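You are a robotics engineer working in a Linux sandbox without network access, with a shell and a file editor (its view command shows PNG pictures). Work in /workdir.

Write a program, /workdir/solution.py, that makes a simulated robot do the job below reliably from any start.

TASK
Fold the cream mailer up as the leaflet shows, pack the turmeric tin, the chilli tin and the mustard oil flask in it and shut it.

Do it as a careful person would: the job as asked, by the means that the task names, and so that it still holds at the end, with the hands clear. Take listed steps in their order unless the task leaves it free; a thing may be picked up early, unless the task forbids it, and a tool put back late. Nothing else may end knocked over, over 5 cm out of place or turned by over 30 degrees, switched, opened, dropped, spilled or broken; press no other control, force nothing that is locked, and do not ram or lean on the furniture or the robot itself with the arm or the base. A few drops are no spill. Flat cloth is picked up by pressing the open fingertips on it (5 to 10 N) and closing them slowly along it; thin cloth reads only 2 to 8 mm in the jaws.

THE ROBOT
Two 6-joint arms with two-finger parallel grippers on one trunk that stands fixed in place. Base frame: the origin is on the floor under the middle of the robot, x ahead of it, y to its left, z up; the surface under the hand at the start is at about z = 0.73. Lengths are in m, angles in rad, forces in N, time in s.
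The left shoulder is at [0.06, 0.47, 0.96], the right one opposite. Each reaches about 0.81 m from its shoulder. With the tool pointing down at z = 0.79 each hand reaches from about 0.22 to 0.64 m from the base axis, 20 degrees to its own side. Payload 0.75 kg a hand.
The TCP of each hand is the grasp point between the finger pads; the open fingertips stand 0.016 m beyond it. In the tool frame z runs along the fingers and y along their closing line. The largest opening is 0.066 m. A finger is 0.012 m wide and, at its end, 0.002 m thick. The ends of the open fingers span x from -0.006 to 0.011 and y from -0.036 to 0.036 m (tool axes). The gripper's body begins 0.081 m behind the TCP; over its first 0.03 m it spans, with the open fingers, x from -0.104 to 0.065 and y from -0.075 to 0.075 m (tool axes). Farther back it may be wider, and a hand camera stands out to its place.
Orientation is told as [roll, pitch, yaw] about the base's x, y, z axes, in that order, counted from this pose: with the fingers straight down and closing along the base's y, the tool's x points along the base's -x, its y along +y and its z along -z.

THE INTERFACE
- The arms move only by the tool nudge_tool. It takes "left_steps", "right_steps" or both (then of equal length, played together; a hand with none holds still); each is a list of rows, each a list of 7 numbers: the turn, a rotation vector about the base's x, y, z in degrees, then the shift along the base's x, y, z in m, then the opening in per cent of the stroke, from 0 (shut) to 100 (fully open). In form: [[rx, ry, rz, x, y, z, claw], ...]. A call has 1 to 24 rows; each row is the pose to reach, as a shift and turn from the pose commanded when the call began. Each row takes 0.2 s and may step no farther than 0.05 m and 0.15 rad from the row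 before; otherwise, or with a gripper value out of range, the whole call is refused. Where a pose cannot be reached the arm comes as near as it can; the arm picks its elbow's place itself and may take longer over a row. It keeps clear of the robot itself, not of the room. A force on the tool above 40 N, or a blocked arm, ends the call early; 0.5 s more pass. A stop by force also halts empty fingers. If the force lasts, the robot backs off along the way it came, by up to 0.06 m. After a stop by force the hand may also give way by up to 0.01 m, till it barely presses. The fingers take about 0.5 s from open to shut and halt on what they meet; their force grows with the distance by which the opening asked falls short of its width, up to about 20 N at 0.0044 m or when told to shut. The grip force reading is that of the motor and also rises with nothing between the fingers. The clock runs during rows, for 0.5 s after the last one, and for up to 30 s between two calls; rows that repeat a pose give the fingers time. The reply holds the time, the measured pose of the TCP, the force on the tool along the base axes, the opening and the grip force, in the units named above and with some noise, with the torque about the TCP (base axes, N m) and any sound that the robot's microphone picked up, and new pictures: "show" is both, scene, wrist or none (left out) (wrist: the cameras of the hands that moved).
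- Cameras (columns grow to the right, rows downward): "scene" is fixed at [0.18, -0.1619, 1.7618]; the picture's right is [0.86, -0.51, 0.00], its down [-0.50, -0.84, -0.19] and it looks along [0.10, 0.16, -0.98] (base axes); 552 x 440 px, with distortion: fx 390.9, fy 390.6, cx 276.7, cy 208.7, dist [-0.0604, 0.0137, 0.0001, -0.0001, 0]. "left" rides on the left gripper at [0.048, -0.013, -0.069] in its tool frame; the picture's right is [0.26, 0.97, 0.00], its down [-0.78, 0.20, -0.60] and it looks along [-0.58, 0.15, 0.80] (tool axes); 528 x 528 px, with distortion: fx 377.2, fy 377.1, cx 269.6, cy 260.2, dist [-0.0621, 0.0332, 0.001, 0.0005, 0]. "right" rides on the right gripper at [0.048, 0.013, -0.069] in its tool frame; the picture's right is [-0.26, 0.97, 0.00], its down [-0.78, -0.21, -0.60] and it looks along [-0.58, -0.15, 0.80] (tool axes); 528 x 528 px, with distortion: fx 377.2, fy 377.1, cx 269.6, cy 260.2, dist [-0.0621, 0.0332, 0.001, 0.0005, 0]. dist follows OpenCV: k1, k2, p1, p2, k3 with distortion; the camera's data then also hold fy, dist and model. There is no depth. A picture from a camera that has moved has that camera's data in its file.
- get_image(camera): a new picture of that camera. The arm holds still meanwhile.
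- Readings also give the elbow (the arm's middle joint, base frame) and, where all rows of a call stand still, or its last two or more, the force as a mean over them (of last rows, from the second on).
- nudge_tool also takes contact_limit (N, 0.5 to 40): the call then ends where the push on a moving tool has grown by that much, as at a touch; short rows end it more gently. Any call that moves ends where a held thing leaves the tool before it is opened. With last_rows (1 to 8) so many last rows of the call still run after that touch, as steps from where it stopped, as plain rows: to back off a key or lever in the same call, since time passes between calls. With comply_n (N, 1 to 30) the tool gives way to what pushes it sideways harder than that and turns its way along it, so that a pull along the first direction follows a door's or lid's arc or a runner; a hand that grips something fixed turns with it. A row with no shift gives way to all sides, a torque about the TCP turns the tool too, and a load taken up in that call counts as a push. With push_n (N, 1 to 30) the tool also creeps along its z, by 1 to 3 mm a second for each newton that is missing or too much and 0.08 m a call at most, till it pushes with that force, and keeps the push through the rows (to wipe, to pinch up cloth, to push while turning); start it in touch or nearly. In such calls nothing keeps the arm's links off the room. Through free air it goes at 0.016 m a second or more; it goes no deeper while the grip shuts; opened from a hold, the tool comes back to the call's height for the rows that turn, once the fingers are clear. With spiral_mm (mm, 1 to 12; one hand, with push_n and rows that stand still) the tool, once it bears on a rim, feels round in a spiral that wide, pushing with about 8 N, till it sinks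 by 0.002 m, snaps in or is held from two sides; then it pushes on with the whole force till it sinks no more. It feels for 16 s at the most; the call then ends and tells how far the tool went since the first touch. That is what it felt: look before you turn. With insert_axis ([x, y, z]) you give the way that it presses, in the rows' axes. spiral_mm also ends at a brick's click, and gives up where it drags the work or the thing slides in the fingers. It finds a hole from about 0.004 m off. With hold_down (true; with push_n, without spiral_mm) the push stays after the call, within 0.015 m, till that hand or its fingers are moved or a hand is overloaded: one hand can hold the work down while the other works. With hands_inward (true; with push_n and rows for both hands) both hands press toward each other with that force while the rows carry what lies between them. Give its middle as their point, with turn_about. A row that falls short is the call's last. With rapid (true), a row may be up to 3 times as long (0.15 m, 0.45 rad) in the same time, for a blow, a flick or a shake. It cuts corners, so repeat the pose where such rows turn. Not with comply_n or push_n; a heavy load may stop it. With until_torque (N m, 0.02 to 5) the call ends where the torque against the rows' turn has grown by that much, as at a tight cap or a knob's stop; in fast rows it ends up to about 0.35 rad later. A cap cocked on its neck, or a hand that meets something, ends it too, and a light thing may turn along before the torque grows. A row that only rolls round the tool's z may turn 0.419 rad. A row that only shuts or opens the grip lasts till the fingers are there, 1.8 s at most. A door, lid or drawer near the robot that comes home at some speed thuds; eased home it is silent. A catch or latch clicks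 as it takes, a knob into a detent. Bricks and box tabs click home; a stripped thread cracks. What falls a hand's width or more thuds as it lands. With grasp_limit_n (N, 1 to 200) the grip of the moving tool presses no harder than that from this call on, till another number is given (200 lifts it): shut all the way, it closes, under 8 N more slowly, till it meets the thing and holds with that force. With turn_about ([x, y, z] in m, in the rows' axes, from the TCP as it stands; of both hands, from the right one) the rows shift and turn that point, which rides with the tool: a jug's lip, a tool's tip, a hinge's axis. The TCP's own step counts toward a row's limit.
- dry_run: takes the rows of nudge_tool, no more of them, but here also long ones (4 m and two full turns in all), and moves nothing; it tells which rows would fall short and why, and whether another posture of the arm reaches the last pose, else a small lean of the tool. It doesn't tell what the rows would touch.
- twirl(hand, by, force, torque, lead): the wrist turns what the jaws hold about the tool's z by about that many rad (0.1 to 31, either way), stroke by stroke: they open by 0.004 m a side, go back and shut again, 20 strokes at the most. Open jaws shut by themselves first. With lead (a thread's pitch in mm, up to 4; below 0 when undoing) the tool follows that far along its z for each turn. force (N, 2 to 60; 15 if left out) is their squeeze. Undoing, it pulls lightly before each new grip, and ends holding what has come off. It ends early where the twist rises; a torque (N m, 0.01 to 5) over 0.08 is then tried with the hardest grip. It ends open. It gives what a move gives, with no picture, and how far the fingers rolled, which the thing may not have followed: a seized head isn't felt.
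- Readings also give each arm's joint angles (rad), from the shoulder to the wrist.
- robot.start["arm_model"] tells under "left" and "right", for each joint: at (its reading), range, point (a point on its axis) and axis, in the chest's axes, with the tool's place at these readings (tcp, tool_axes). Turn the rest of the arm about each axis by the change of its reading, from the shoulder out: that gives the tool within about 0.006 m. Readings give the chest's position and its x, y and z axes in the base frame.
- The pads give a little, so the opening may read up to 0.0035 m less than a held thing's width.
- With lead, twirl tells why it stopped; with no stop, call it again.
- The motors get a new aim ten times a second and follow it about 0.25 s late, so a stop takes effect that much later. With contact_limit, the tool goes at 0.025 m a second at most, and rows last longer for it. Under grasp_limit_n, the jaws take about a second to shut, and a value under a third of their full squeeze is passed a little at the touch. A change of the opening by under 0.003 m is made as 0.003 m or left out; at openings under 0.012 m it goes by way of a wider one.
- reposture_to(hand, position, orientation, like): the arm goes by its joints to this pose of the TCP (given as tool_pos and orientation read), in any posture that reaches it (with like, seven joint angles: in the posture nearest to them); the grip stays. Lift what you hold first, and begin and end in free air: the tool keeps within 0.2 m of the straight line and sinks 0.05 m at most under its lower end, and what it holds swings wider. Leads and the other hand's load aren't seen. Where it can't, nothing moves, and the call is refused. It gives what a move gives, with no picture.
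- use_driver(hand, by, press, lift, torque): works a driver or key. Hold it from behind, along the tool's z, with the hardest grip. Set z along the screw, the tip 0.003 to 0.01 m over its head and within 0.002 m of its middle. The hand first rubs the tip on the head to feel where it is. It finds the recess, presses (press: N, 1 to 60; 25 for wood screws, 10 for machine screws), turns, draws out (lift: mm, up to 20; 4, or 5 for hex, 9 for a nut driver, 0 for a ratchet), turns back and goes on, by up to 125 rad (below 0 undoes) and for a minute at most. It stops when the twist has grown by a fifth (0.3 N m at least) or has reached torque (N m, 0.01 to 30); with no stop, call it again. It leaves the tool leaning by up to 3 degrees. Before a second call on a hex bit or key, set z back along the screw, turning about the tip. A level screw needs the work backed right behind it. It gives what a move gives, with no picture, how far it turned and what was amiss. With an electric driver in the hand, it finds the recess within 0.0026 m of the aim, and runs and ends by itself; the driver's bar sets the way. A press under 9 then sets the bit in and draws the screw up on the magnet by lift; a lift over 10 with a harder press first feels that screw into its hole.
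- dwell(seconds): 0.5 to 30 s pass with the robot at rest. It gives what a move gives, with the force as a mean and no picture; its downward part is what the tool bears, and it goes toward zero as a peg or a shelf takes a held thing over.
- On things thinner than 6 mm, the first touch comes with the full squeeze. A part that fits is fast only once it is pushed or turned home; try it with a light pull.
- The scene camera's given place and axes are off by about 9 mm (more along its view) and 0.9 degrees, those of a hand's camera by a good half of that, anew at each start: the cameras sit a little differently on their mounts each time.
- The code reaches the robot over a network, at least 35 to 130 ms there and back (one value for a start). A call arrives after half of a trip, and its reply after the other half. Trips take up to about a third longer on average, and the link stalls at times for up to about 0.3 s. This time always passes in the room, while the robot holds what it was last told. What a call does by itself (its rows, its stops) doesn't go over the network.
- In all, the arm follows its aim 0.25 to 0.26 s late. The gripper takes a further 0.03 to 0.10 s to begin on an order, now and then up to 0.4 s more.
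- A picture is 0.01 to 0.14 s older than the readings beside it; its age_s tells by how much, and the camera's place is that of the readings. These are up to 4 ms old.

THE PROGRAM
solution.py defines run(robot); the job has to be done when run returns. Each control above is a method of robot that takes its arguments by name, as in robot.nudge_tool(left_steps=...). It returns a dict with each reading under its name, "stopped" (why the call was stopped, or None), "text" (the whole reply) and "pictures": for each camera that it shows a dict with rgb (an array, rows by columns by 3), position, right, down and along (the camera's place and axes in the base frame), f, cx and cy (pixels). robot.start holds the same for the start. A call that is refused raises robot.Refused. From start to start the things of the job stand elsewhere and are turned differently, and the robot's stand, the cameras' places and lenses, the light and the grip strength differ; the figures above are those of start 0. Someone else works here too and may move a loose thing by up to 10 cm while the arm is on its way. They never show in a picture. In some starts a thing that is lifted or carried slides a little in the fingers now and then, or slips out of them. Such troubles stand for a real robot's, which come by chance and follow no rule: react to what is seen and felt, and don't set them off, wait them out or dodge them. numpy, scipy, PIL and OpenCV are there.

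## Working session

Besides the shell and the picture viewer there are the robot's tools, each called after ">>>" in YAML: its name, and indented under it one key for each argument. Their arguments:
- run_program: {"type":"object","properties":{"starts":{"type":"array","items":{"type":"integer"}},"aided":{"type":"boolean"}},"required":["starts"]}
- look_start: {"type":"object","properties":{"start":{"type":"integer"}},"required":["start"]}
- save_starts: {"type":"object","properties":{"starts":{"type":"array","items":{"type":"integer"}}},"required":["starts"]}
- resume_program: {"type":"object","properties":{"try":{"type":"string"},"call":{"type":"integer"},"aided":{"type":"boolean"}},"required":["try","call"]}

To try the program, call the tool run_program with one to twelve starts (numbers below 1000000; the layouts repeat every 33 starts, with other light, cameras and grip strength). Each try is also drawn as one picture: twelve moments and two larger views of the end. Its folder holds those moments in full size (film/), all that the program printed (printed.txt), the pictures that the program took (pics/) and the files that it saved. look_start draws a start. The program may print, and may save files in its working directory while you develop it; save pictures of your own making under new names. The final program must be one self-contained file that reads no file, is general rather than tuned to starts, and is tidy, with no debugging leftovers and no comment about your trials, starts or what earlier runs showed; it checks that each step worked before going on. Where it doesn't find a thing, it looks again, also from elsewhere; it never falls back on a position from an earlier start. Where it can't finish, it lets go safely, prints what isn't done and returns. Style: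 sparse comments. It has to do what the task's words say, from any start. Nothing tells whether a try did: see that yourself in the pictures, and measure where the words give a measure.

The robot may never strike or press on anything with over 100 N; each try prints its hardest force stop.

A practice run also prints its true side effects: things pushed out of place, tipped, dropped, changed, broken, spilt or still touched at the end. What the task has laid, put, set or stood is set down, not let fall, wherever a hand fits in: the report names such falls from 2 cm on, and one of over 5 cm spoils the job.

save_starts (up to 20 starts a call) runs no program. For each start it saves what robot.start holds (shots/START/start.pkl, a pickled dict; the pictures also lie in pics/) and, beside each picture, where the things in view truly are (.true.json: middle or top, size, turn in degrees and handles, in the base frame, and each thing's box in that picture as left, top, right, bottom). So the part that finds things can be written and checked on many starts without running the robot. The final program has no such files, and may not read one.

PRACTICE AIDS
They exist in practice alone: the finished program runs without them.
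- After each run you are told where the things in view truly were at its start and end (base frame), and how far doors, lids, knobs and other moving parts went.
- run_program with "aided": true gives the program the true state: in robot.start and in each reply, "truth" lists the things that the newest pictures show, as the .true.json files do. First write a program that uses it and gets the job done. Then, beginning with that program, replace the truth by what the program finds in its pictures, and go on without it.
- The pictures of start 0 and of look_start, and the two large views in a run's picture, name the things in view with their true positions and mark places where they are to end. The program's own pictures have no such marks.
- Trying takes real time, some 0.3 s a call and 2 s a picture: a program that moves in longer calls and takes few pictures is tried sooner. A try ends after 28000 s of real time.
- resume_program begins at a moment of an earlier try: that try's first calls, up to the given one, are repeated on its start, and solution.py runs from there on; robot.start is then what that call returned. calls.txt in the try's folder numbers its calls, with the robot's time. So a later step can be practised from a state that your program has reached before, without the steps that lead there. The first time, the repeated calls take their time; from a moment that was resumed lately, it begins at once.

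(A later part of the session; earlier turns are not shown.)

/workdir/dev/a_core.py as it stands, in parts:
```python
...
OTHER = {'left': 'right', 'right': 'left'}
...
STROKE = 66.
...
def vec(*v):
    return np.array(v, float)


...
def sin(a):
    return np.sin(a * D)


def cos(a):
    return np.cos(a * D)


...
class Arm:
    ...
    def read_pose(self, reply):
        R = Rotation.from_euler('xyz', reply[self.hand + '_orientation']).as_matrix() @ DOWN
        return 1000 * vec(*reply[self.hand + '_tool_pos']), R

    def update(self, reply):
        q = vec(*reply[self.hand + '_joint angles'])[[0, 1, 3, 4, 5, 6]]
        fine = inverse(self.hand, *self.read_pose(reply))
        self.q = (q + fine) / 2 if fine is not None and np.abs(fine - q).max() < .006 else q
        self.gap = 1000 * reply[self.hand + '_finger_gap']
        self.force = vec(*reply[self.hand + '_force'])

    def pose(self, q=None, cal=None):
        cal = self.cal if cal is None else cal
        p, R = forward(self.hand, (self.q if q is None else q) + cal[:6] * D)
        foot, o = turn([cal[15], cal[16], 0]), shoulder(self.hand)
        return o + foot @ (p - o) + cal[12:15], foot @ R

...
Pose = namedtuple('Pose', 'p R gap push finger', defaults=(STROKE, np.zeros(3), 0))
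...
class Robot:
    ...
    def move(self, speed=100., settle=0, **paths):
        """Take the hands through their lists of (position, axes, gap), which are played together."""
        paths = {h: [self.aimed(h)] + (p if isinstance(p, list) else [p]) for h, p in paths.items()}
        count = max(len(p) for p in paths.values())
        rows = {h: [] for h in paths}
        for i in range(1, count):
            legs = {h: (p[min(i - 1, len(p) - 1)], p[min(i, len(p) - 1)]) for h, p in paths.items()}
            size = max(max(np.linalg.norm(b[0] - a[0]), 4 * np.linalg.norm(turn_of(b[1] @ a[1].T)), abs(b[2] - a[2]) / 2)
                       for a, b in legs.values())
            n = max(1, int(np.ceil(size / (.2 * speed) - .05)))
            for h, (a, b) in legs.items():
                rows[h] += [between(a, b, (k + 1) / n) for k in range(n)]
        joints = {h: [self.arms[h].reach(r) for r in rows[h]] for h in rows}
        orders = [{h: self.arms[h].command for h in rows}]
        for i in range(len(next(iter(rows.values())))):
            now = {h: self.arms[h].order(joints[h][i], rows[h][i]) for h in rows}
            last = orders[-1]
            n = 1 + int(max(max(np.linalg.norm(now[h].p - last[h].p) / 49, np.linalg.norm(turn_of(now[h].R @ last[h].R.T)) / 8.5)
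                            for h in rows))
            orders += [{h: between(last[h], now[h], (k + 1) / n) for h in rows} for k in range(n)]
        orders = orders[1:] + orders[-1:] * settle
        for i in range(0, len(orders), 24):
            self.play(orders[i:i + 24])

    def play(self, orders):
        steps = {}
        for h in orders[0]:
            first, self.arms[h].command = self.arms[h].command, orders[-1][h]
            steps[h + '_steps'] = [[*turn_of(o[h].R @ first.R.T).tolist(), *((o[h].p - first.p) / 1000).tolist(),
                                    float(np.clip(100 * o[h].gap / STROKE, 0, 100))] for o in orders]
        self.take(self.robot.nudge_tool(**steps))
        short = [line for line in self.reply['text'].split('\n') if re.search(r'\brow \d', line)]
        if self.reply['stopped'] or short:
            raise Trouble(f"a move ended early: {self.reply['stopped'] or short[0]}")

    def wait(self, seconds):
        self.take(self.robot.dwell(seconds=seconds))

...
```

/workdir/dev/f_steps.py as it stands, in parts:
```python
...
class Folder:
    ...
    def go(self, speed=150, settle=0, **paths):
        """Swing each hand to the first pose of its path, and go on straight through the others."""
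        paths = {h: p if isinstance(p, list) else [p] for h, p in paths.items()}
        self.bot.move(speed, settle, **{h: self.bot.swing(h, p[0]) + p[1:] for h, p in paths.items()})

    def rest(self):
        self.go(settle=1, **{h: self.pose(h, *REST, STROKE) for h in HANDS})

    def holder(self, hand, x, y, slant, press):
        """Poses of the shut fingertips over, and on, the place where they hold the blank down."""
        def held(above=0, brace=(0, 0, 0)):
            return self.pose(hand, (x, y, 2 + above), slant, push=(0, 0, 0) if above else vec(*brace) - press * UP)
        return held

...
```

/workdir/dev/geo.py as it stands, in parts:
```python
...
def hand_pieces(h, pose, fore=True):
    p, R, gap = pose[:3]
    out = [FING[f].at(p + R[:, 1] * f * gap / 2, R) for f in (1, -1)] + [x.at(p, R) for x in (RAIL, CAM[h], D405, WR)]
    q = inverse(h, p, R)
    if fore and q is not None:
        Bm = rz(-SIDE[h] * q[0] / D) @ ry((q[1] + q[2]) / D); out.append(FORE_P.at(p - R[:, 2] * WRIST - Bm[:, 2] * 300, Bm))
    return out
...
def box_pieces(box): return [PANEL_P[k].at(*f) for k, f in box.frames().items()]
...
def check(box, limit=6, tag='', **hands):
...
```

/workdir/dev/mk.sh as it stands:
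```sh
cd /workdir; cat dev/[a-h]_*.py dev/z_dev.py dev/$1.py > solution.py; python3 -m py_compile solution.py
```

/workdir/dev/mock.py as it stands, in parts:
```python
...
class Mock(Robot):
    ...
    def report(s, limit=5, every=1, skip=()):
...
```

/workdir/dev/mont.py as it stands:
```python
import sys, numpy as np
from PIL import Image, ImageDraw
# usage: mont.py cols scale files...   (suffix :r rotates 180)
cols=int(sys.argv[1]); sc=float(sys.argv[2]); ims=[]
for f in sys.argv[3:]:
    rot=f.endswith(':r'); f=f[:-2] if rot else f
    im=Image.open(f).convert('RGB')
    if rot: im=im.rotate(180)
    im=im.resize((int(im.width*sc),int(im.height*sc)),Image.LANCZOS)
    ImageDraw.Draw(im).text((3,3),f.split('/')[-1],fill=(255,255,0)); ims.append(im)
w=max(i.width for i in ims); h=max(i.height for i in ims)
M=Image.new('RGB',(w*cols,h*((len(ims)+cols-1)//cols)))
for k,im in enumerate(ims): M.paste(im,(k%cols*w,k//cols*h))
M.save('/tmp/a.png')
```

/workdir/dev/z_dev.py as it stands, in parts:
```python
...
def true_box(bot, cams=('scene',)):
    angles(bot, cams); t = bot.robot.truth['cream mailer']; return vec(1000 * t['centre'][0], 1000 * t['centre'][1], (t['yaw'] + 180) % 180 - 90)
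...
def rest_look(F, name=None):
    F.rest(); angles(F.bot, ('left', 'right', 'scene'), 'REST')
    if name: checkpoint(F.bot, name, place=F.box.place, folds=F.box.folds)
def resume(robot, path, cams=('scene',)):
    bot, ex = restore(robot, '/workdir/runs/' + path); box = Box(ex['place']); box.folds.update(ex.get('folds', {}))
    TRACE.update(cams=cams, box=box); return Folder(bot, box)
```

View /tmp/a.png

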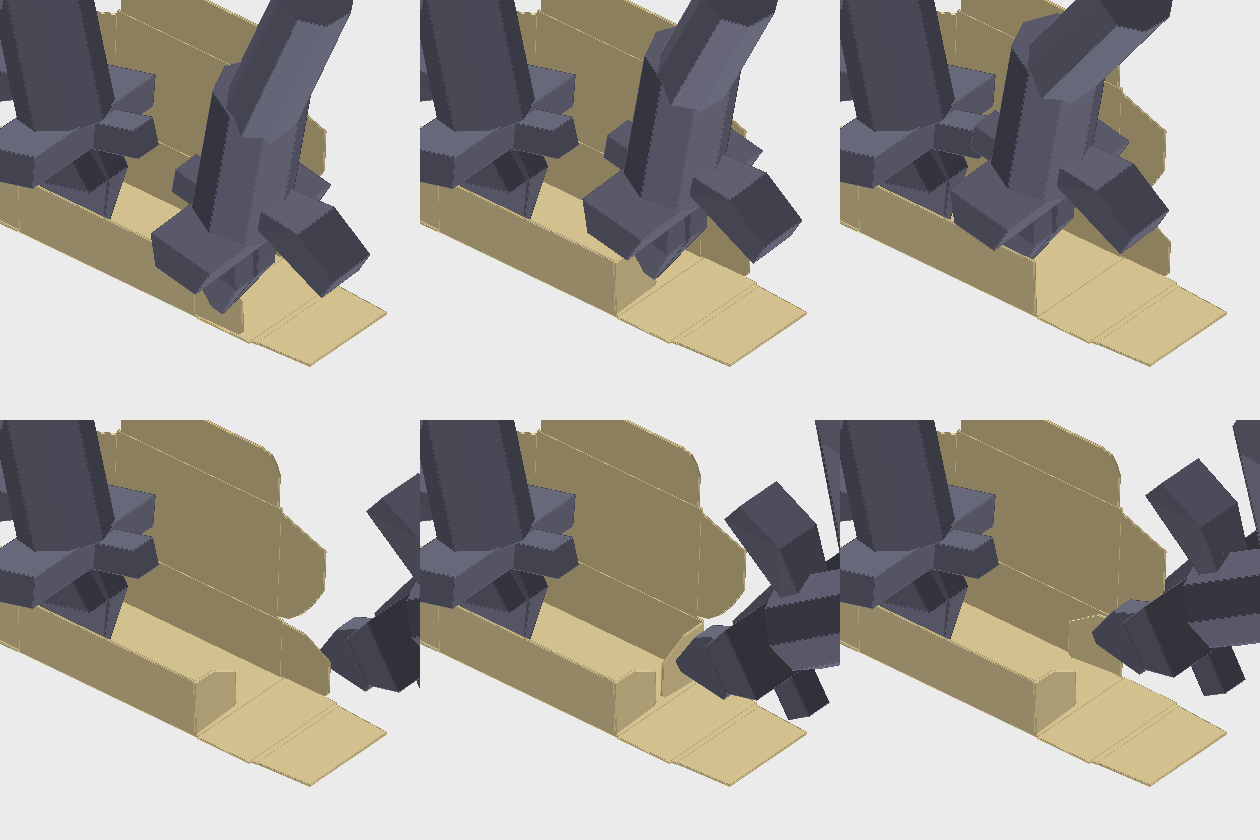

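```bash
cd /workdir; cat >> dev/f_steps.py <<'E'

    def on_base(self, hand):
        return self.holder(hand, -23, 35, (0, -14, 90), 18)

    def hold_base(self, hand):
        held = self.on_base(hand)
        return [held(110), held(50), held(10), held()]

    def fold_ear(self, hand, wall):
        """Push an ear round its crease until it lies against its wall, from where it springs back to square."""
        way, fold = (1 if wall == 'back' else -1), self.box.folds[wall]
        if wall == 'back':
            slant, gap, finger, z, clear = (0, -59, -90), STROKE, -1, 32, vec(0, 55, 45)
            arc = (0, 33, 9), (45, 33, 4.5), (90, 30, 3.5), (130, 25, 2.5), (172, 22, -2.5)
        else:
            slant, gap, finger, z, clear = (3, -12, 90), 0, 0, 27, vec(0, 10, 50)
            arc = (0, 32, 9), (45, 32, 11), (90, 32, 9), (130, 32, 12), (172, 32, 8)

        def behind(angle, radius, off, away=0):
            along, across = vec(-way * sin(angle), cos(angle), 0), vec(way * cos(angle), sin(angle), 0)
            tip = vec(way * (51 + z * cos(fold)), 88, z) + along * radius + across * off
            return self.pose(hand, tip + away * clear, slant, gap, finger)

        return [behind(0, 33, 25, 1), behind(0, 33, 25)], [behind(*a) for a in arc], [behind(*a) for a in arc[3:1:-1]] + [behind(65, 32, 8), behind(65, 32, 8, 1)]

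    def fold_ears(self, hand):
        bot, other = self.bot, OTHER[hand]
        for wall in ('front', 'back'):
            to, on, off = self.fold_ear(hand, wall)
            if wall == 'front':
                self.go(**{hand: to, other: self.hold_base(other)})
            else:
                self.go(200, **{hand: [self.pose(hand, (10, 170, 130), (0, -25, -90), STROKE)] + to})
            bot.move(90, **{hand: on})
            bot.wait(2)
            bot.move(120, **{hand: off})
            self.box.folds[f'{hand} {wall} ear'] = 90
        self.go(200, **{hand: self.pose(hand, (0, 170, 140), (0, -25, -90), STROKE), other: self.on_base(other)(110)})
E
cat > dev/e9.py <<'E'
def run(robot):
    F = resume(robot, '032_start0/ck_c.pkl', ['scene'])
    F.box.place = true_box(F.bot); F.box.folds.update(front=87.3, back=83)
    F.fold_ears('right'); rest_look(F)
    F.fold_ears('left'); rest_look(F, 'd')
E
cat > /tmp/p3.py <<'E'
for f in ('lib','geo','mock'): exec(open(f'/workdir/dev/{f}.py').read())
for pl in ((335,-20,0),(335,-120,0)):
  print(pl)
  box=mk(pl,FW=87,BW=85); bot=Mock(box); F=Folder(bot,box)
  F.rest(); bot.log=[]
  for h in ('right','left'):
    F.fold_ears(h); F.rest(); bot.report(skip=[f'{h} front ear',f'{h} back ear'])
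E
python3 /tmp/p3.py; sh dev/mk.sh e9
```

```text
(335, -20, 0)
  JUMP 5 right [-0.11  0.08  0.    0.28 -0.02 -0.34]
  JUMP 5 right [-0.1   0.11 -0.02  0.26  0.05 -0.31]
3 fold_ears (9) q5 0.46 q6 2.47 -2 R:f-1/front@8; 10 L:cam/R:cam@8
6 fold_ears (9) q5 0.67 q6 2.58 -1 R:f+1/back@8; -0 R:rail/right wing@8; 2 R:f+1/lid@8; 2 R:f+1/right wing@8
time 35.4 calls 9
  JUMP 13 left [-0.1   0.07  0.02  0.29 -0.04 -0.35]
  JUMP 13 left [-0.1   0.09 -0.01  0.28  0.04 -0.33]
11 fold_ears (9) q5 0.51 q6 2.54 -2 L:f+1/front@8; 11 L:cam/R:cam@8
14 fold_ears (9) q5 0.60 q6 2.52 -1 L:f-1/back@8; -0 L:rail/left wing@8; 2 L:f-1/lid@8; 2 L:f-1/left wing@8
time 67.1 calls 17
(335, -120, 0)
3 fold_ears (9) q5 0.36 q6 2.61 -2 R:f-1/front@8; 10 L:cam/R:cam@8
6 fold_ears (9) q5 0.94 q6 2.68 -1 R:f+1/back@8; -0 R:rail/right wing@8; 2 R:f+1/lid@8; 2 R:f+1/right wing@8
time 36.2 calls 9
  JUMP 13 left [-0.09  0.04  0.05  0.28 -0.1  -0.32]
  JUMP 13 left [-0.09  0.06  0.02  0.33 -0.02 -0.37]
  JUMP 13 left [-0.08  0.09 -0.02  0.29  0.06 -0.32]
11 fold_ears (9) q5 0.46 q6 2.68 -2 L:f+1/front@8; 11 L:cam/R:cam@8
14 fold_ears (9) q5 0.46 q6 2.33 -1 L:f-1/back@8; -0 L:rail/left wing@8; 2 L:f-1/lid@8; 2 L:f-1/left wing@8
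time 67.9 calls 17
```

>>> resume_program:
  try: "032_start0"
  call: 82
  aided: true

```text
start 0: the program crashed; ended at 128 s after 3 calls; force stops 1, the hardest at 40 N; side effects: none; picture: runs/033_start0/film.png
truly, at the start (base frame, m): cream mailer middle [0.348, -0.02, 0.743], turned -90.0 degrees; turmeric tin middle [0.337, 0.279, 0.755], turned 24.0 degrees; cream mailer inside top [0.352, -0.02, 0.744], turned -90.0 degrees; chilli tin middle [0.468, 0.283, 0.755], turned 62.0 degrees; mustard oil flask middle [0.382, -0.343, 0.752], turned 34.0 degrees; cream mailer left inner wall middle [0.348, 0.153, 0.743], turned to -0.0 degrees (shut 90.0, open 0.0); cream mailer left wall top middle [0.348, 0.125, 0.743], turned to -0.0 degrees (shut 90.0, open 0.0); cream mailer left outer wall middle [0.348, 0.097, 0.743], turned to 0.0 degrees (shut 90.0, open 0.0); cream mailer right outer wall middle [0.348, -0.137, 0.743], turned to 0.0 degrees (shut 90.0, open 0.0); cream mailer left front ear middle [0.273, 0.09, 0.743], turned to -0.0 degrees (shut 90.0, open 0.0); cream mailer right wall top middle [0.348, -0.165, 0.743], turned to -0.0 degrees (shut 90.0, open 0.0); cream mailer right front ear middle [0.273, -0.13, 0.743], turned to -0.0 degrees (shut 90.0, open 0.0); cream mailer right inner wall middle [0.348, -0.193, 0.743], turned to -0.0 degrees (shut 90.0, open 0.0); cream mailer right back ear middle [0.423, -0.13, 0.743], turned to 0.0 degrees (shut 90.0, open 0.0); cream mailer left back ear middle [0.423, 0.09, 0.743], turned to 0.0 degrees (shut 90.0, open 0.0); cream mailer front wall middle [0.271, -0.02, 0.743], turned to 0.0 degrees (shut 90.0, open 0.0)
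truly, at the end (base frame, m): cream mailer middle [0.334, -0.018, 0.743], turned -90.0 degrees; turmeric tin middle [0.337, 0.279, 0.755], turned 24.0 degrees; cream mailer inside top [0.338, -0.018, 0.744], turned -90.0 degrees; chilli tin middle [0.468, 0.283, 0.755], turned 62.0 degrees; mustard oil flask middle [0.382, -0.343, 0.752], turned 34.0 degrees; cream mailer right front ear middle [0.278, -0.128, 0.767], turned to -9.4 degrees (shut 90.0, open 0.0); cream mailer front wall middle [0.282, -0.018, 0.769], turned to 87.3 degrees (shut 90.0, open 0.0); cream mailer left front ear middle [0.279, 0.092, 0.767], turned to -9.4 degrees (shut 90.0, open 0.0); cream mailer left outer wall middle [0.335, 0.099, 0.743], turned to 0.9 degrees (shut 90.0, open 0.0); cream mailer right outer wall middle [0.333, -0.135, 0.743], turned to 0.5 degrees (shut 90.0, open 0.0); cream mailer right wall top middle [0.333, -0.164, 0.743], turned to 0.1 degrees (shut 90.0, open 0.0); cream mailer back wall middle [0.388, -0.019, 0.769], turned to 82.9 degrees (shut 90.0, open 0.0); cream mailer right inner wall middle [0.333, -0.191, 0.744], turned to 0.1 degrees (shut 90.0, open 0.0); cream mailer left back ear middle [0.389, 0.092, 0.767], turned to -1.0 degrees (shut 90.0, open 0.0); cream mailer left wall top middle [0.335, 0.127, 0.744], turned to -0.1 degrees (shut 90.0, open 0.0); blue styling board middle [0.413, -0.02, 0.736], turned -90.0 degrees
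truly, parts that move: cream mailer left inner wall turns from 90 (shut) to 0 (open) degrees: -0 at the start, -0 to 1.7 on the way, 0.2 at the end; cream mailer left wall top turns from 90 (shut) to 0 (open) degrees: -0 at the start, -1.4 to -0 on the way, -0.1 at the end; cream mailer left outer wall turns from 90 (shut) to 0 (open) degrees: 0 at the start, -1.4 to 2.1 on the way, 0.9 at the end; cream mailer right outer wall turns from 90 (shut) to 0 (open) degrees: 0 at the start, 0 to 0.5 on the way, 0.5 at the end; cream mailer left front ear turns from 90 (shut) to 0 (open) degrees: -0 at the start, -9.4 to -0 on the way, -9.4 at the end; cream mailer right wall top turns from 90 (shut) to 0 (open) degrees: -0 at the start, -0 to 0.1 on the way, 0.1 at the end; cream mailer right front ear turns from 90 (shut) to 0 (open) degrees: -0 at the start, -9.4 to -0 on the way, -9.4 at the end; cream mailer right inner wall turns from 90 (shut) to 0 (open) degrees: -0 at the start, -0 to 0.1 on the way, 0.1 at the end
 [83] box [0.334, -0.018, 0.743] -90.0 0 {'LBE': -1.0, 'LFE': -9.4, 'LLW': 0.9, 'RBE': -1.0, 'RFE': -9.4, 'RLW': 1.0}
  NOTE 84 nudge_tool ['stops so far: 1, the hardest at 40 N', 'stopped in row 10 (left hand): the force on the tool passed its limit at 40 N (the readings are from after the stop); the commanded pose is now the measured one']
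fold_ears t128 L [-26,41,4] g0 F[-2,2,0] R [-77,119,29] g0 F[0,0,-1]  [85] box [0.334, -0.018, 0.743] -90.0 0 {'BW': 82.9, 'FW': 87.3, 'LBE': -1.0, 'LFE': -9.4, 'LOW': 0.9, 'RFE': -9.4}
Traceback (most recent call last):
  File "solution.py", line 826, in run
    F.fold_ears('right'); rest_look(F)
    ~~~~~~~~~~~^^^^^^^^^
  File "solution.py", line 741, in fold_ears
    self.go(**{hand: to, other: self.hold_base(other)})
    ~~~~~~~^^^^^^^^^^^^^^^^^^^^^^^^^^^^^^^^^^^^^^^^^^^^
  File "solution.py", line 605, in go
    self.bot.move(speed, settle, **{h: self.bot.swing(h, p[0]) + p[1:] for h, p in paths.items()})
    ~~~~~~~~~~~~~^^^^^^^^^^^^^^^^^^^^^^^^^^^^^^^^^^^^^^^^^^^^^^^^^^^^^^^^^^^^^^^^^^^^^^^^^^^^^^^^^
  File "solution.py", line 813, in _m
    try: _move(self, *a, **k)
         ~~~~~^^^^^^^^^^^^^^^
  File "solution.py", line 427, in move
    self.play(orders[i:i + 24])
    ~~~~~~~~~^^^^^^^^^^^^^^^^^^
  File "solution.py", line 438, in play
    raise Trouble(f"a move ended early: {self.reply['stopped'] or short[0]}")
<run_path>.Trouble: a move ended early: stopped in row 10 (left hand): the force on the tool passed its limit at 40 N (the readings are from after the stop); the commanded pose is now the measured one
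```

```bash
cd /workdir; python3 - <<'E'
s=open('dev/a_core.py').read()
s=s.replace('''            n = max(1, int(np.ceil(size / (.2 * speed) - .05)))
''','''            load = max(np.linalg.norm(b.push) - np.linalg.norm(a.push) for a, b in legs.values())
            n = max(1, int(np.ceil(max(size / (.2 * speed), load / 5) - .05)))
''')
s=s.replace('''        if self.reply['stopped'] or short:
''','''        if self.reply['stopped'] or short:
            for h in orders[0]:
                self.arms[h].stand(self.reply)
''')
s=s.replace('''    def pose(self, q=None, cal=None):''','''    def stand(self, reply):
        """After a stop the commanded pose is the measured one."""
        self.aim = self.goal = self.q
        self.push, self.heading = np.zeros(3), np.zeros(6)
        self.command = Pose(*self.read_pose(reply), self.claw)

    def pose(self, q=None, cal=None):''',1)
open('dev/a_core.py','w').write(s)
s=open('dev/f_steps.py').read()
s=s.replace("(0, -14, 90), 18)","(0, -14, 90), 13)")
open('dev/f_steps.py','w').write(s)
E
sh dev/mk.sh e9
```

```text
(no output)
```

>>> resume_program:
  try: "032_start0"
  call: 82
  aided: true

```text
start 0: the program crashed; ended at 130 s after 5 calls; force stops 1, the hardest at 48 N; side effects: kit box is still touched; kit box right front ear is still touched; picture: runs/034_start0/film.png
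truly, at the start (base frame, m): cream mailer middle [0.348, -0.02, 0.743], turned -90.0 degrees; turmeric tin middle [0.337, 0.279, 0.755], turned 24.0 degrees; cream mailer inside top [0.352, -0.02, 0.744], turned -90.0 degrees; chilli tin middle [0.468, 0.283, 0.755], turned 62.0 degrees; mustard oil flask middle [0.382, -0.343, 0.752], turned 34.0 degrees; cream mailer left inner wall middle [0.348, 0.153, 0.743], turned to -0.0 degrees (shut 90.0, open 0.0); cream mailer left wall top middle [0.348, 0.125, 0.743], turned to -0.0 degrees (shut 90.0, open 0.0); cream mailer left outer wall middle [0.348, 0.097, 0.743], turned to 0.0 degrees (shut 90.0, open 0.0); cream mailer right outer wall middle [0.348, -0.137, 0.743], turned to 0.0 degrees (shut 90.0, open 0.0); cream mailer left front ear middle [0.273, 0.09, 0.743], turned to -0.0 degrees (shut 90.0, open 0.0); cream mailer right wall top middle [0.348, -0.165, 0.743], turned to -0.0 degrees (shut 90.0, open 0.0); cream mailer right front ear middle [0.273, -0.13, 0.743], turned to -0.0 degrees (shut 90.0, open 0.0); cream mailer right inner wall middle [0.348, -0.193, 0.743], turned to -0.0 degrees (shut 90.0, open 0.0); cream mailer right back ear middle [0.423, -0.13, 0.743], turned to 0.0 degrees (shut 90.0, open 0.0); cream mailer left back ear middle [0.423, 0.09, 0.743], turned to 0.0 degrees (shut 90.0, open 0.0); cream mailer front wall middle [0.271, -0.02, 0.743], turned to 0.0 degrees (shut 90.0, open 0.0)
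truly, at the end (base frame, m): cream mailer middle [0.349, -0.008, 0.743], turned -81.0 degrees; turmeric tin middle [0.337, 0.279, 0.755], turned 24.0 degrees; cream mailer inside top [0.353, -0.007, 0.744], turned -81.0 degrees; chilli tin middle [0.468, 0.283, 0.755], turned 62.0 degrees; mustard oil flask middle [0.382, -0.343, 0.752], turned 34.0 degrees; cream mailer right front ear middle [0.325, -0.122, 0.767], turned to 21.0 degrees (shut 90.0, open 0.0); cream mailer front wall middle [0.3, -0.015, 0.769], turned to 94.0 degrees (shut 90.0, open 0.0); cream mailer right outer wall middle [0.367, -0.123, 0.743], turned to 0.0 degrees (shut 90.0, open 0.0); cream mailer right wall top middle [0.372, -0.151, 0.743], turned to 1.2 degrees (shut 90.0, open 0.0); cream mailer left front ear middle [0.279, 0.093, 0.768], turned to -9.4 degrees (shut 90.0, open 0.0); cream mailer left outer wall middle [0.33, 0.108, 0.743], turned to 0.2 degrees (shut 90.0, open 0.0); cream mailer right inner wall middle [0.376, -0.178, 0.744], turned to 0.0 degrees (shut 90.0, open 0.0); cream mailer back wall middle [0.403, 0.001, 0.769], turned to 82.3 degrees (shut 90.0, open 0.0); cream mailer left back ear middle [0.385, 0.11, 0.767], turned to -1.0 degrees (shut 90.0, open 0.0); cream mailer left wall top middle [0.326, 0.136, 0.743], turned to -0.1 degrees (shut 90.0, open 0.0); cream mailer right back ear middle [0.42, -0.108, 0.767], turned to -1.0 degrees (shut 90.0, open 0.0)
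truly, parts that move: cream mailer left inner wall turns from 90 (shut) to 0 (open) degrees: -0 at the start, -0 to 0.2 on the way, 0.2 at the end; cream mailer left wall top turns from 90 (shut) to 0 (open) degrees: -0 at the start, -0.1 to -0 on the way, -0.1 at the end; cream mailer left outer wall turns from 90 (shut) to 0 (open) degrees: 0 at the start, 0 to 0.2 on the way, 0.2 at the end; cream mailer right outer wall turns from 90 (shut) to 0 (open) degrees: 0 at the start, 0 to 0.3 on the way, 0 at the end; cream mailer left front ear turns from 90 (shut) to 0 (open) degrees: -0 at the start, -9.4 to -0 on the way, -9.4 at the end; cream mailer right wall top turns from 90 (shut) to 0 (open) degrees: -0 at the start, -0 to 1.2 on the way, 1.2 at the end; cream mailer right front ear turns from 90 (shut) to 0 (open) degrees: -0 at the start, -9.4 to 21.7 on the way, 21 at the end; cream mailer right inner wall turns from 90 (shut) to 0 (open) degrees: -0 at the start, -0 to -0 on the way, 0 at the end
 [83] box [0.334, -0.018, 0.743] -90.0 0 {'LBE': -1.0, 'LFE': -9.4, 'LLW': 0.9, 'RBE': -1.0, 'RFE': -9.4, 'RLW': 1.0}
fold_ears t128 L [-26,37,4] g0 F[-3,4,26] R [-77,120,28] g0 F[-1,-3,1]  [85] box [0.334, -0.018, 0.743] -90.0 0 {'BW': 82.9, 'FW': 87.3, 'LBE': -1.0, 'LFE': -9.4, 'RFE': -9.4}
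  NOTE 86 nudge_tool ['stops so far: 1, the hardest at 48 N', 'stopped in row 7 (right hand): the force on the tool passed its limit at 48 N (the readings are from after the stop); the commanded pose is now the measured one']
fold_ears t130 L [-17,44,4] g0 F[1,7,4] R [-16,112,25] g0 F[2,3,-1]  [87] box [0.349, -0.008, 0.743] -81.0 0 {'BW': 82.3, 'FW': 94.0, 'LBE': -1.0, 'LFE': -9.4, 'RBE': -1.0, 'RFE': 21.2, 'RWT': 1.2}
Traceback (most recent call last):
  File "solution.py", line 835, in run
    F.fold_ears('right'); rest_look(F)
    ~~~~~~~~~~~^^^^^^^^^
  File "solution.py", line 753, in fold_ears
    bot.move(90, **{hand: on})
    ~~~~~~~~^^^^^^^^^^^^^^^^^^
  File "solution.py", line 822, in _m
    try: _move(self, *a, **k)
         ~~~~~^^^^^^^^^^^^^^^
  File "solution.py", line 434, in move
    self.play(orders[i:i + 24])
    ~~~~~~~~~^^^^^^^^^^^^^^^^^^
  File "solution.py", line 447, in play
    raise Trouble(f"a move ended early: {self.reply['stopped'] or short[0]}")
<run_path>.Trouble: a move ended early: stopped in row 7 (right hand): the force on the tool passed its limit at 48 N (the readings are from after the stop); the commanded pose is now the measured one
```

```bash
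cd /workdir; python3 - <<'E'
s=open('dev/f_steps.py').read()
s=s.replace("self.holder(hand, -23, 35, (0, -14, 90), 13)","self.holder(hand, -30, 35, (0, -14, 90), 11)")
open('dev/f_steps.py','w').write(s)
E
sh dev/mk.sh e9
```

```text
(no output)
```

>>> resume_program:
  try: "032_start0"
  call: 82
  aided: true

```text
start 0: the program ran to its end; ended at 191 s after 49 calls; force stops 0; side effects: none; picture: runs/035_start0/film.png
truly, at the start (base frame, m): cream mailer middle [0.348, -0.02, 0.743], turned -90.0 degrees; turmeric tin middle [0.337, 0.279, 0.755], turned 24.0 degrees; cream mailer inside top [0.352, -0.02, 0.744], turned -90.0 degrees; chilli tin middle [0.468, 0.283, 0.755], turned 62.0 degrees; mustard oil flask middle [0.382, -0.343, 0.752], turned 34.0 degrees; cream mailer left inner wall middle [0.348, 0.153, 0.743], turned to -0.0 degrees (shut 90.0, open 0.0); cream mailer left wall top middle [0.348, 0.125, 0.743], turned to -0.0 degrees (shut 90.0, open 0.0); cream mailer left outer wall middle [0.348, 0.097, 0.743], turned to 0.0 degrees (shut 90.0, open 0.0); cream mailer right outer wall middle [0.348, -0.137, 0.743], turned to 0.0 degrees (shut 90.0, open 0.0); cream mailer left front ear middle [0.273, 0.09, 0.743], turned to -0.0 degrees (shut 90.0, open 0.0); cream mailer right wall top middle [0.348, -0.165, 0.743], turned to -0.0 degrees (shut 90.0, open 0.0); cream mailer right front ear middle [0.273, -0.13, 0.743], turned to -0.0 degrees (shut 90.0, open 0.0); cream mailer right inner wall middle [0.348, -0.193, 0.743], turned to -0.0 degrees (shut 90.0, open 0.0); cream mailer right back ear middle [0.423, -0.13, 0.743], turned to 0.0 degrees (shut 90.0, open 0.0); cream mailer left back ear middle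 [0.423, 0.09, 0.743], turned to 0.0 degrees (shut 90.0, open 0.0); cream mailer front wall middle [0.271, -0.02, 0.743], turned to 0.0 degrees (shut 90.0, open 0.0)
truly, at the end (base frame, m): cream mailer middle [0.333, -0.019, 0.743], turned -90.0 degrees; turmeric tin middle [0.337, 0.279, 0.755], turned 24.0 degrees; cream mailer inside top [0.337, -0.019, 0.744], turned -90.0 degrees; chilli tin middle [0.468, 0.283, 0.755], turned 62.0 degrees; mustard oil flask middle [0.382, -0.343, 0.752], turned 34.0 degrees; cream mailer left lid wing middle [0.43, 0.083, 0.836], turned to 0.8 degrees (shut 90.0, open 0.0); cream mailer right lid wing middle [0.429, -0.121, 0.836], turned to 1.0 degrees (shut 90.0, open 0.0); cream mailer left front ear middle [0.3, 0.07, 0.771], turned to 90.3 degrees (shut 90.0, open 0.0); cream mailer right front ear middle [0.299, -0.107, 0.771], turned to 89.4 degrees (shut 90.0, open 0.0); cream mailer left back ear middle [0.376, 0.069, 0.775], turned to 91.2 degrees (shut 90.0, open 0.0); cream mailer right back ear middle [0.375, -0.109, 0.775], turned to 85.8 degrees (shut 90.0, open 0.0); cream mailer left wall top middle [0.334, 0.127, 0.743], turned to -0.1 degrees (shut 90.0, open 0.0); cream mailer right wall top middle [0.333, -0.164, 0.743], turned to 0.0 degrees (shut 90.0, open 0.0); cream mailer left inner wall middle [0.334, 0.154, 0.743], turned to 0.1 degrees (shut 90.0, open 0.0); cream mailer left outer wall middle [0.334, 0.098, 0.743], turned to 0.0 degrees (shut 90.0, open 0.0); cream mailer right inner wall middle [0.333, -0.191, 0.743], turned to 0.0 degrees (shut 90.0, open 0.0)
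truly, parts that move: cream mailer left inner wall turns from 90 (shut) to 0 (open) degrees: -0 at the start, -0 to 0.2 on the way, 0.1 at the end; cream mailer left wall top turns from 90 (shut) to 0 (open) degrees: -0 at the start, -0.1 to -0 on the way, -0.1 at the end; cream mailer left outer wall turns from 90 (shut) to 0 (open) degrees: 0 at the start, 0 to 0 on the way, 0 at the end; cream mailer right outer wall turns from 90 (shut) to 0 (open) degrees: 0 at the start, 0 to 0.3 on the way, 0.1 at the end; cream mailer left front ear turns from 90 (shut) to 0 (open) degrees: -0 at the start, -9.4 to 162.2 on the way, 90.3 at the end; cream mailer right wall top turns from 90 (shut) to 0 (open) degrees: -0 at the start, -0 to -0 on the way, 0 at the end; cream mailer right front ear turns from 90 (shut) to 0 (open) degrees: -0 at the start, -9.4 to 160.1 on the way, 89.4 at the end; cream mailer right inner wall turns from 90 (shut) to 0 (open) degrees: -0 at the start, -0 to -0 on the way, 0 at the end
 R [30,163,75] g66 F[4,1,-3]  [100] box [0.335, -0.019, 0.743] -90.0 0 {'BW': 62.9, 'FW': 78.1, 'LBE': -1.0, 'LFE': -9.4, 'RBE': 85.8, 'RLW': 1.0}
fold_ears t152 L [-30,36,112] g0 F[0,0,-3] R [0,171,139] g66 F[4,1,-1]  [102] box [0.334, -0.018, 0.743] -90.0 0 {'BW': 63.3, 'FW': 78.1, 'LBE': -1.0, 'LFE': -9.4, 'LLW': 0.8, 'L': 0.7, 'RBE': 85.8, 'RLW': 1.0}
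rest t158 L [-20,136,171] g66 F[2,-1,-2] R [-20,135,169] g66 F[3,2,-1] [104]
REST [107] box [0.334, -0.018, 0.743] -90.0 0 {'LBE': -1.0, 'LFE': -9.4, 'LLW': 0.8, 'RBE': 85.8, 'RFE': 89.4, 'RLW': 1.0}
fold_ears t161 L [-77,120,28] g0 F[0,2,1] R [-32,36,3] g0 F[-2,-6,24]  [109] box [0.334, -0.018, 0.743] -90.0 0 {'BW': 63.4, 'FW': 78.1, 'LFE': -9.4, 'RBE': 85.8, 'RFE': 89.4}
fold_ears t163 L [-39,58,28] g0 F[-2,3,1] R [-32,36,3] g0 F[-2,-4,23]  [111] box [0.334, -0.018, 0.743] -90.0 0 {'BW': 63.4, 'FW': 82.1, 'LBE': -1.0, 'LFE': 162.2, 'RBE': 85.8, 'RFE': 89.4}
fold_ears t166 L [-38,57,28] g0 F[-1,4,1] R [-32,36,3] g0 F[-2,-5,22]  [113] box [0.334, -0.018, 0.743] -90.0 0 {'BW': 63.4, 'FW': 80.7, 'LBE': -1.0, 'LFE': 161.0, 'RBE': 85.8, 'RFE': 89.4}
fold_ears t168 L [-27,118,76] g0 F[2,-3,-2] R [-32,36,3] g0 F[-2,-4,21]  [115] box [0.334, -0.018, 0.743] -90.0 0 {'BW': 63.4, 'FW': 79.0, 'LBE': -1.0, 'LFE': 90.4, 'RBE': 85.8, 'RFE': 89.4}
fold_ears t175 L [80,123,34] g66 F[-3,1,2] R [-32,35,3] g0 F[-1,-3,20]  [118] box [0.334, -0.017, 0.743] -90.0 0 {'BW': 63.4, 'FW': 79.0, 'LBE': -1.0, 'LLW': 0.8, 'RBE': 85.8, 'RFE': 89.4}
fold_ears t178 L [54,66,32] g66 F[-5,3,2] R [-32,35,3] g0 F[-2,-3,19]  [120] box [0.335, -0.017, 0.743] -90.0 0 {'BW': 60.0, 'FW': 79.0, 'LBE': 161.9, 'LLW': 0.8, 'RBE': 85.8, 'RFE': 89.4}
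fold_ears t180 L [55,66,32] g66 F[-4,3,1] R [-32,35,3] g0 F[-1,-2,18]  [122] box [0.335, -0.017, 0.743] -90.0 0 {'BW': 60.0, 'FW': 79.0, 'LBE': 164.2, 'LLW': 0.8, 'RBE': 85.8, 'RFE': 89.4}
fold_ears t182 L [31,165,76] g66 F[3,-2,-3] R [-32,35,3] g0 F[-1,-3,19]  [124] box [0.335, -0.017, 0.743] -90.0 0 {'BW': 63.3, 'FW': 79.0, 'LBE': 91.2, 'LLW': 0.8, 'RBE': 85.8, 'RFE': 89.4}
fold_ears t184 L [1,170,139] g66 F[3,-2,-1] R [-32,34,113] g0 F[0,0,-3]  [126] box [0.333, -0.019, 0.743] -90.0 0 {'BW': 63.9, 'FW': 79.0, 'LBE': 91.2, 'LFE': 90.3, 'LLW': 0.8, 'RBE': 85.8, 'RFE': 89.4, 'RLW': 1.0}
rest t190 L [-20,135,169] g66 F[4,-2,0] R [-19,136,171] g66 F[2,3,0] [128]
REST [131] box [0.333, -0.019, 0.743] -90.0 0 {'LBE': 91.2, 'LFE': 90.3, 'LLW': 0.8, 'RBE': 85.8, 'RFE': 89.4, 'RLW': 1.0}
checkpoint d at call 131
```

```bash
cd /workdir; head -12 runs/035_start0/printed.txt; ls runs/035_start0/pics | tail -4; python3 dev/mont.py 3 1 $(ls runs/035_start0/pics/*.png | tail -3)
```

```text
 [83] box [0.334, -0.018, 0.743] -90.0 0 {'LBE': -1.0, 'LFE': -9.4, 'LLW': 0.9, 'RBE': -1.0, 'RFE': -9.4, 'RLW': 1.0}
fold_ears t128 L [-32,38,4] g0 F[-3,6,21] R [-77,120,28] g0 F[-1,-3,1]  [85] box [0.334, -0.019, 0.743] -90.0 0 {'BW': 82.9, 'FW': 86.5, 'LBE': -1.0, 'LFE': -9.4, 'RFE': -9.4}
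fold_ears t130 L [-32,38,4] g0 F[-2,5,21] R [-39,57,28] g0 F[-1,-5,0]  [87] box [0.334, -0.019, 0.743] -90.0 0 {'BW': 82.9, 'FW': 79.9, 'LBE': -1.0, 'LFE': -9.4, 'RBE': -1.0, 'RFE': 160.1}
fold_ears t133 L [-32,38,4] g0 F[-2,6,21] R [-38,57,28] g0 F[0,-4,1]  [89] box [0.334, -0.019, 0.743] -90.0 0 {'BW': 82.9, 'FW': 79.4, 'LBE': -1.0, 'LFE': -9.4, 'RBE': -1.0, 'RFE': 159.8}
fold_ears t135 L [-32,37,4] g0 F[-2,4,21] R [-25,120,75] g0 F[2,2,-3]  [91] box [0.334, -0.019, 0.743] -90.0 0 {'BW': 82.9, 'FW': 78.1, 'LFE': -9.4, 'RBE': -1.0, 'RFE': 89.5, 'RLW': 1.0}
fold_ears t143 L [-32,37,4] g0 F[-2,3,21] R [80,122,33] g66 F[-3,-1,1]  [94] box [0.334, -0.019, 0.743] -90.0 0 {'BW': 82.9, 'FW': 78.1, 'LBE': -1.0, 'LFE': -9.4, 'RBE': -1.0, 'RLW': 1.0}
fold_ears t145 L [-32,37,4] g0 F[-1,4,20] R [53,66,32] g66 F[-5,-2,2]  [96] box [0.335, -0.019, 0.743] -90.0 0 {'BW': 59.4, 'FW': 78.1, 'LBE': -1.0, 'LFE': -9.4, 'L': 0.7, 'RBE': 153.5, 'RLW': 1.0}
fold_ears t148 L [-32,37,4] g0 F[-2,4,21] R [54,66,32] g66 F[-3,-1,2]  [98] box [0.335, -0.019, 0.743] -90.0 0 {'BW': 58.8, 'FW': 78.1, 'LBE': -1.0, 'LFE': -9.4, 'L': 0.7, 'RBE': 154.4, 'RLW': 1.0}
fold_ears t150 L [-32,37,4] g0 F[-1,4,20] R [30,163,75] g66 F[4,1,-3]  [100] box [0.335, -0.019, 0.743] -90.0 0 {'BW': 62.9, 'FW': 78.1, 'LBE': -1.0, 'LFE': -9.4, 'RBE': 85.8, 'RLW': 1.0}
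fold_ears t152 L [-30,36,112] g0 F[0,0,-3] R [0,171,139] g66 F[4,1,-1]  [102] box [0.334, -0.018, 0.743] -90.0 0 {'BW': 63.3, 'FW': 78.1, 'LBE': -1.0, 'LFE': -9.4, 'LLW': 0.8, 'L': 0.7, 'RBE': 85.8, 'RLW': 1.0}
rest t158 L [-20,136,171] g66 F[2,-1,-2] R [-20,135,169] g66 F[3,2,-1] [104]
REST [107] box [0.334, -0.018, 0.743] -90.0 0 {'LBE': -1.0, 'LFE': -9.4, 'LLW': 0.8, 'RBE': 85.8, 'RFE': 89.4, 'RLW': 1.0}
153_right.json
153_right.png
154_scene.json
154_scene.png
```

View /tmp/a.png

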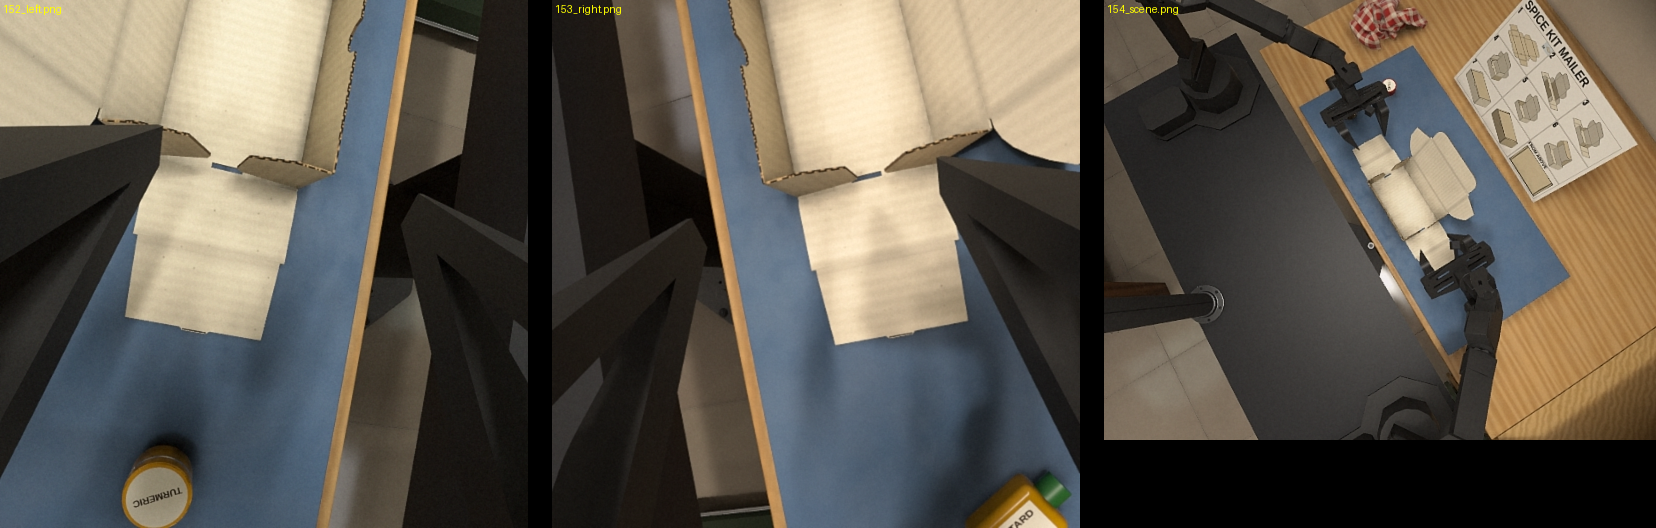

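```bash
cd /workdir; python3 - <<'E'
s=open('dev/f_steps.py').read()
i=s.index("    def fold_ear(self")
s=s[:i]+'''    def fold_ear(self, hand, wall):
        """Push an ear round its crease and squeeze it against its wall, from where it springs back to square."""
        if wall == 'back':
            way, slant, z, clear = 1, (0, -59, -90), 32, vec(0, 55, 45)
            arc = (61, 121, 50), (32, 114, 45), (21, 91, 36), (30, 73, 24), (43.5, 66, 9)
        else:
            way, slant, z, clear = -1, (3, -12, 90), 27, vec(0, 10, 50)
            arc = (61, 120, 30), (38, 118, 30), (21, 97, 36), (25, 72, 28), (38.5, 58, 14)

        def behind(x, y, gap, away=0):
            return self.pose(hand, vec(way * x, y, z) + away * clear, slant, gap, -1)

        start = (arc[0][0] + 17, *arc[0][1:])
        return ([behind(*start, 1), behind(*start)], [behind(*a) for a in arc],
                [behind(*a) for a in arc[3:1:-1]] + [behind(22, 108, 40), behind(22, 108, 40, 1)])

    def fold_ears(self, hand):
        bot, other = self.bot, OTHER[hand]
        for wall in ('front', 'back'):
            to, on, off = self.fold_ear(hand, wall)
            if wall == 'front':
                self.go(**{hand: to, other: self.hold_base(other)})
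            else:
                self.go(200, **{hand: [self.pose(hand, (10, 170, 130), (0, -25, -90), 50)] + to})
            bot.move(90, **{hand: on})
            bot.wait(2)
            bot.move(120, **{hand: off})
            self.box.folds[f'{hand} {wall} ear'] = 90
        self.go(200, **{hand: self.pose(hand, (0, 170, 140), (0, -25, -90), STROKE), other: self.on_base(other)(110)})
'''
open('dev/f_steps.py','w').write(s)
E
cat > /tmp/p7.py <<'E'
for f in ('lib','geo','mock'): exec(open(f'/workdir/dev/{f}.py').read())
box=mk((335,-20,0),FW=88,BW=87); F=Folder(Mock(box),box)
for wall,k in(('front','RFE'),('back','RBE')):
    to,on,off=F.fold_ear('right',wall)
    for p in to+on+off[2:]:
        HP=hand_pieces('right',p,False)
        row=[]
        for a in range(-10,181,2):
            b=mk(box.place,FW=88,BW=87,**{k:a}); B=[x for x in box_pieces(b) if x.name==f'right {wall} ear']
            row.append(clear(HP[:2],B)[0]>0)
        print(wall,''.join('.' if r else '#' for r in row), [a for a,r in zip(range(-10,181,2),row) if not r][-1:])
        check(mk(box.place,FW=88,BW=87,**{k:90}),4,'      ',right=p)
E
python3 /tmp/p7.py
```

```text
front ................................................................................................ []
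       R[2.2 0.1 0.6 2.5] 
front ................................................................................................ []
       R[2.2 0.2 0.4 2.5] 
front ######.......................................................................................... [0]
       R[2.1 0.2 0.4 2.4] 
front ..............#############..................................................................... [42]
       R[2.1 0.2 0.5 2.3] 
front ................................##################.............................................. [88]
       R[2.  0.2 0.5 2.4] 1 R:f+1/right front ear
front ...............................................########################......................... [130]
       R[1.9 0.1 0.6 2.4] -2 R:f+1/right front ear; 0 R:f-1/front; 2 R:f-1/right front ear
front .............................................................#########################.........# [180]
       R[1.9 0.1 0.6 2.5] -0 R:f-1/front
front ..........................###############....................................................... [70]
       R[2.  0.2 0.5 2.3] 
front ................................................................................................ []
       R[2.  0.1 0.6 2.4] 
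back ................................................................................................ []
       R[ 1.9  1.4  1.  -2.4] 
back ................................................................................................ []
       R[ 1.8  1.6  0.9 -2.5] 
back #####........................................................................................... [-2]
       R[ 1.9  1.6  0.9 -2.5] 
back ..................##########.................................................................... [44]
       R[ 2.   1.7  0.9 -2.6] 
back ###........................########################............................................. [90]
       R[ 2.   1.8  0.9 -2.6] -0 R:f+1/right back ear; 3 R:f-1/back
back ####..................################################################.......................... [128]
       R[ 2.   1.8  0.8 -2.6] -4 R:f+1/right back ear; -0 R:f-1/right wing; 0 R:f-1/back; 1 R:f-1/lid; 1 R:f-1/right back ear
back ################################################################################################ [180]
       R[ 2.   1.8  0.8 -2.6] -4 R:f+1/right back ear; -1 R:f-1/right wing; -1 R:f-1/back; -1 R:f-1/lid; -0 R:f-1/right back ear; 0 R:rail/right wing
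back .........................############........................................................... [62]
       R[ 2.1  1.7  0.9 -2.6] 
back ................................................................................................ []
       R[ 2.2  1.6  1.  -2.6] 
```

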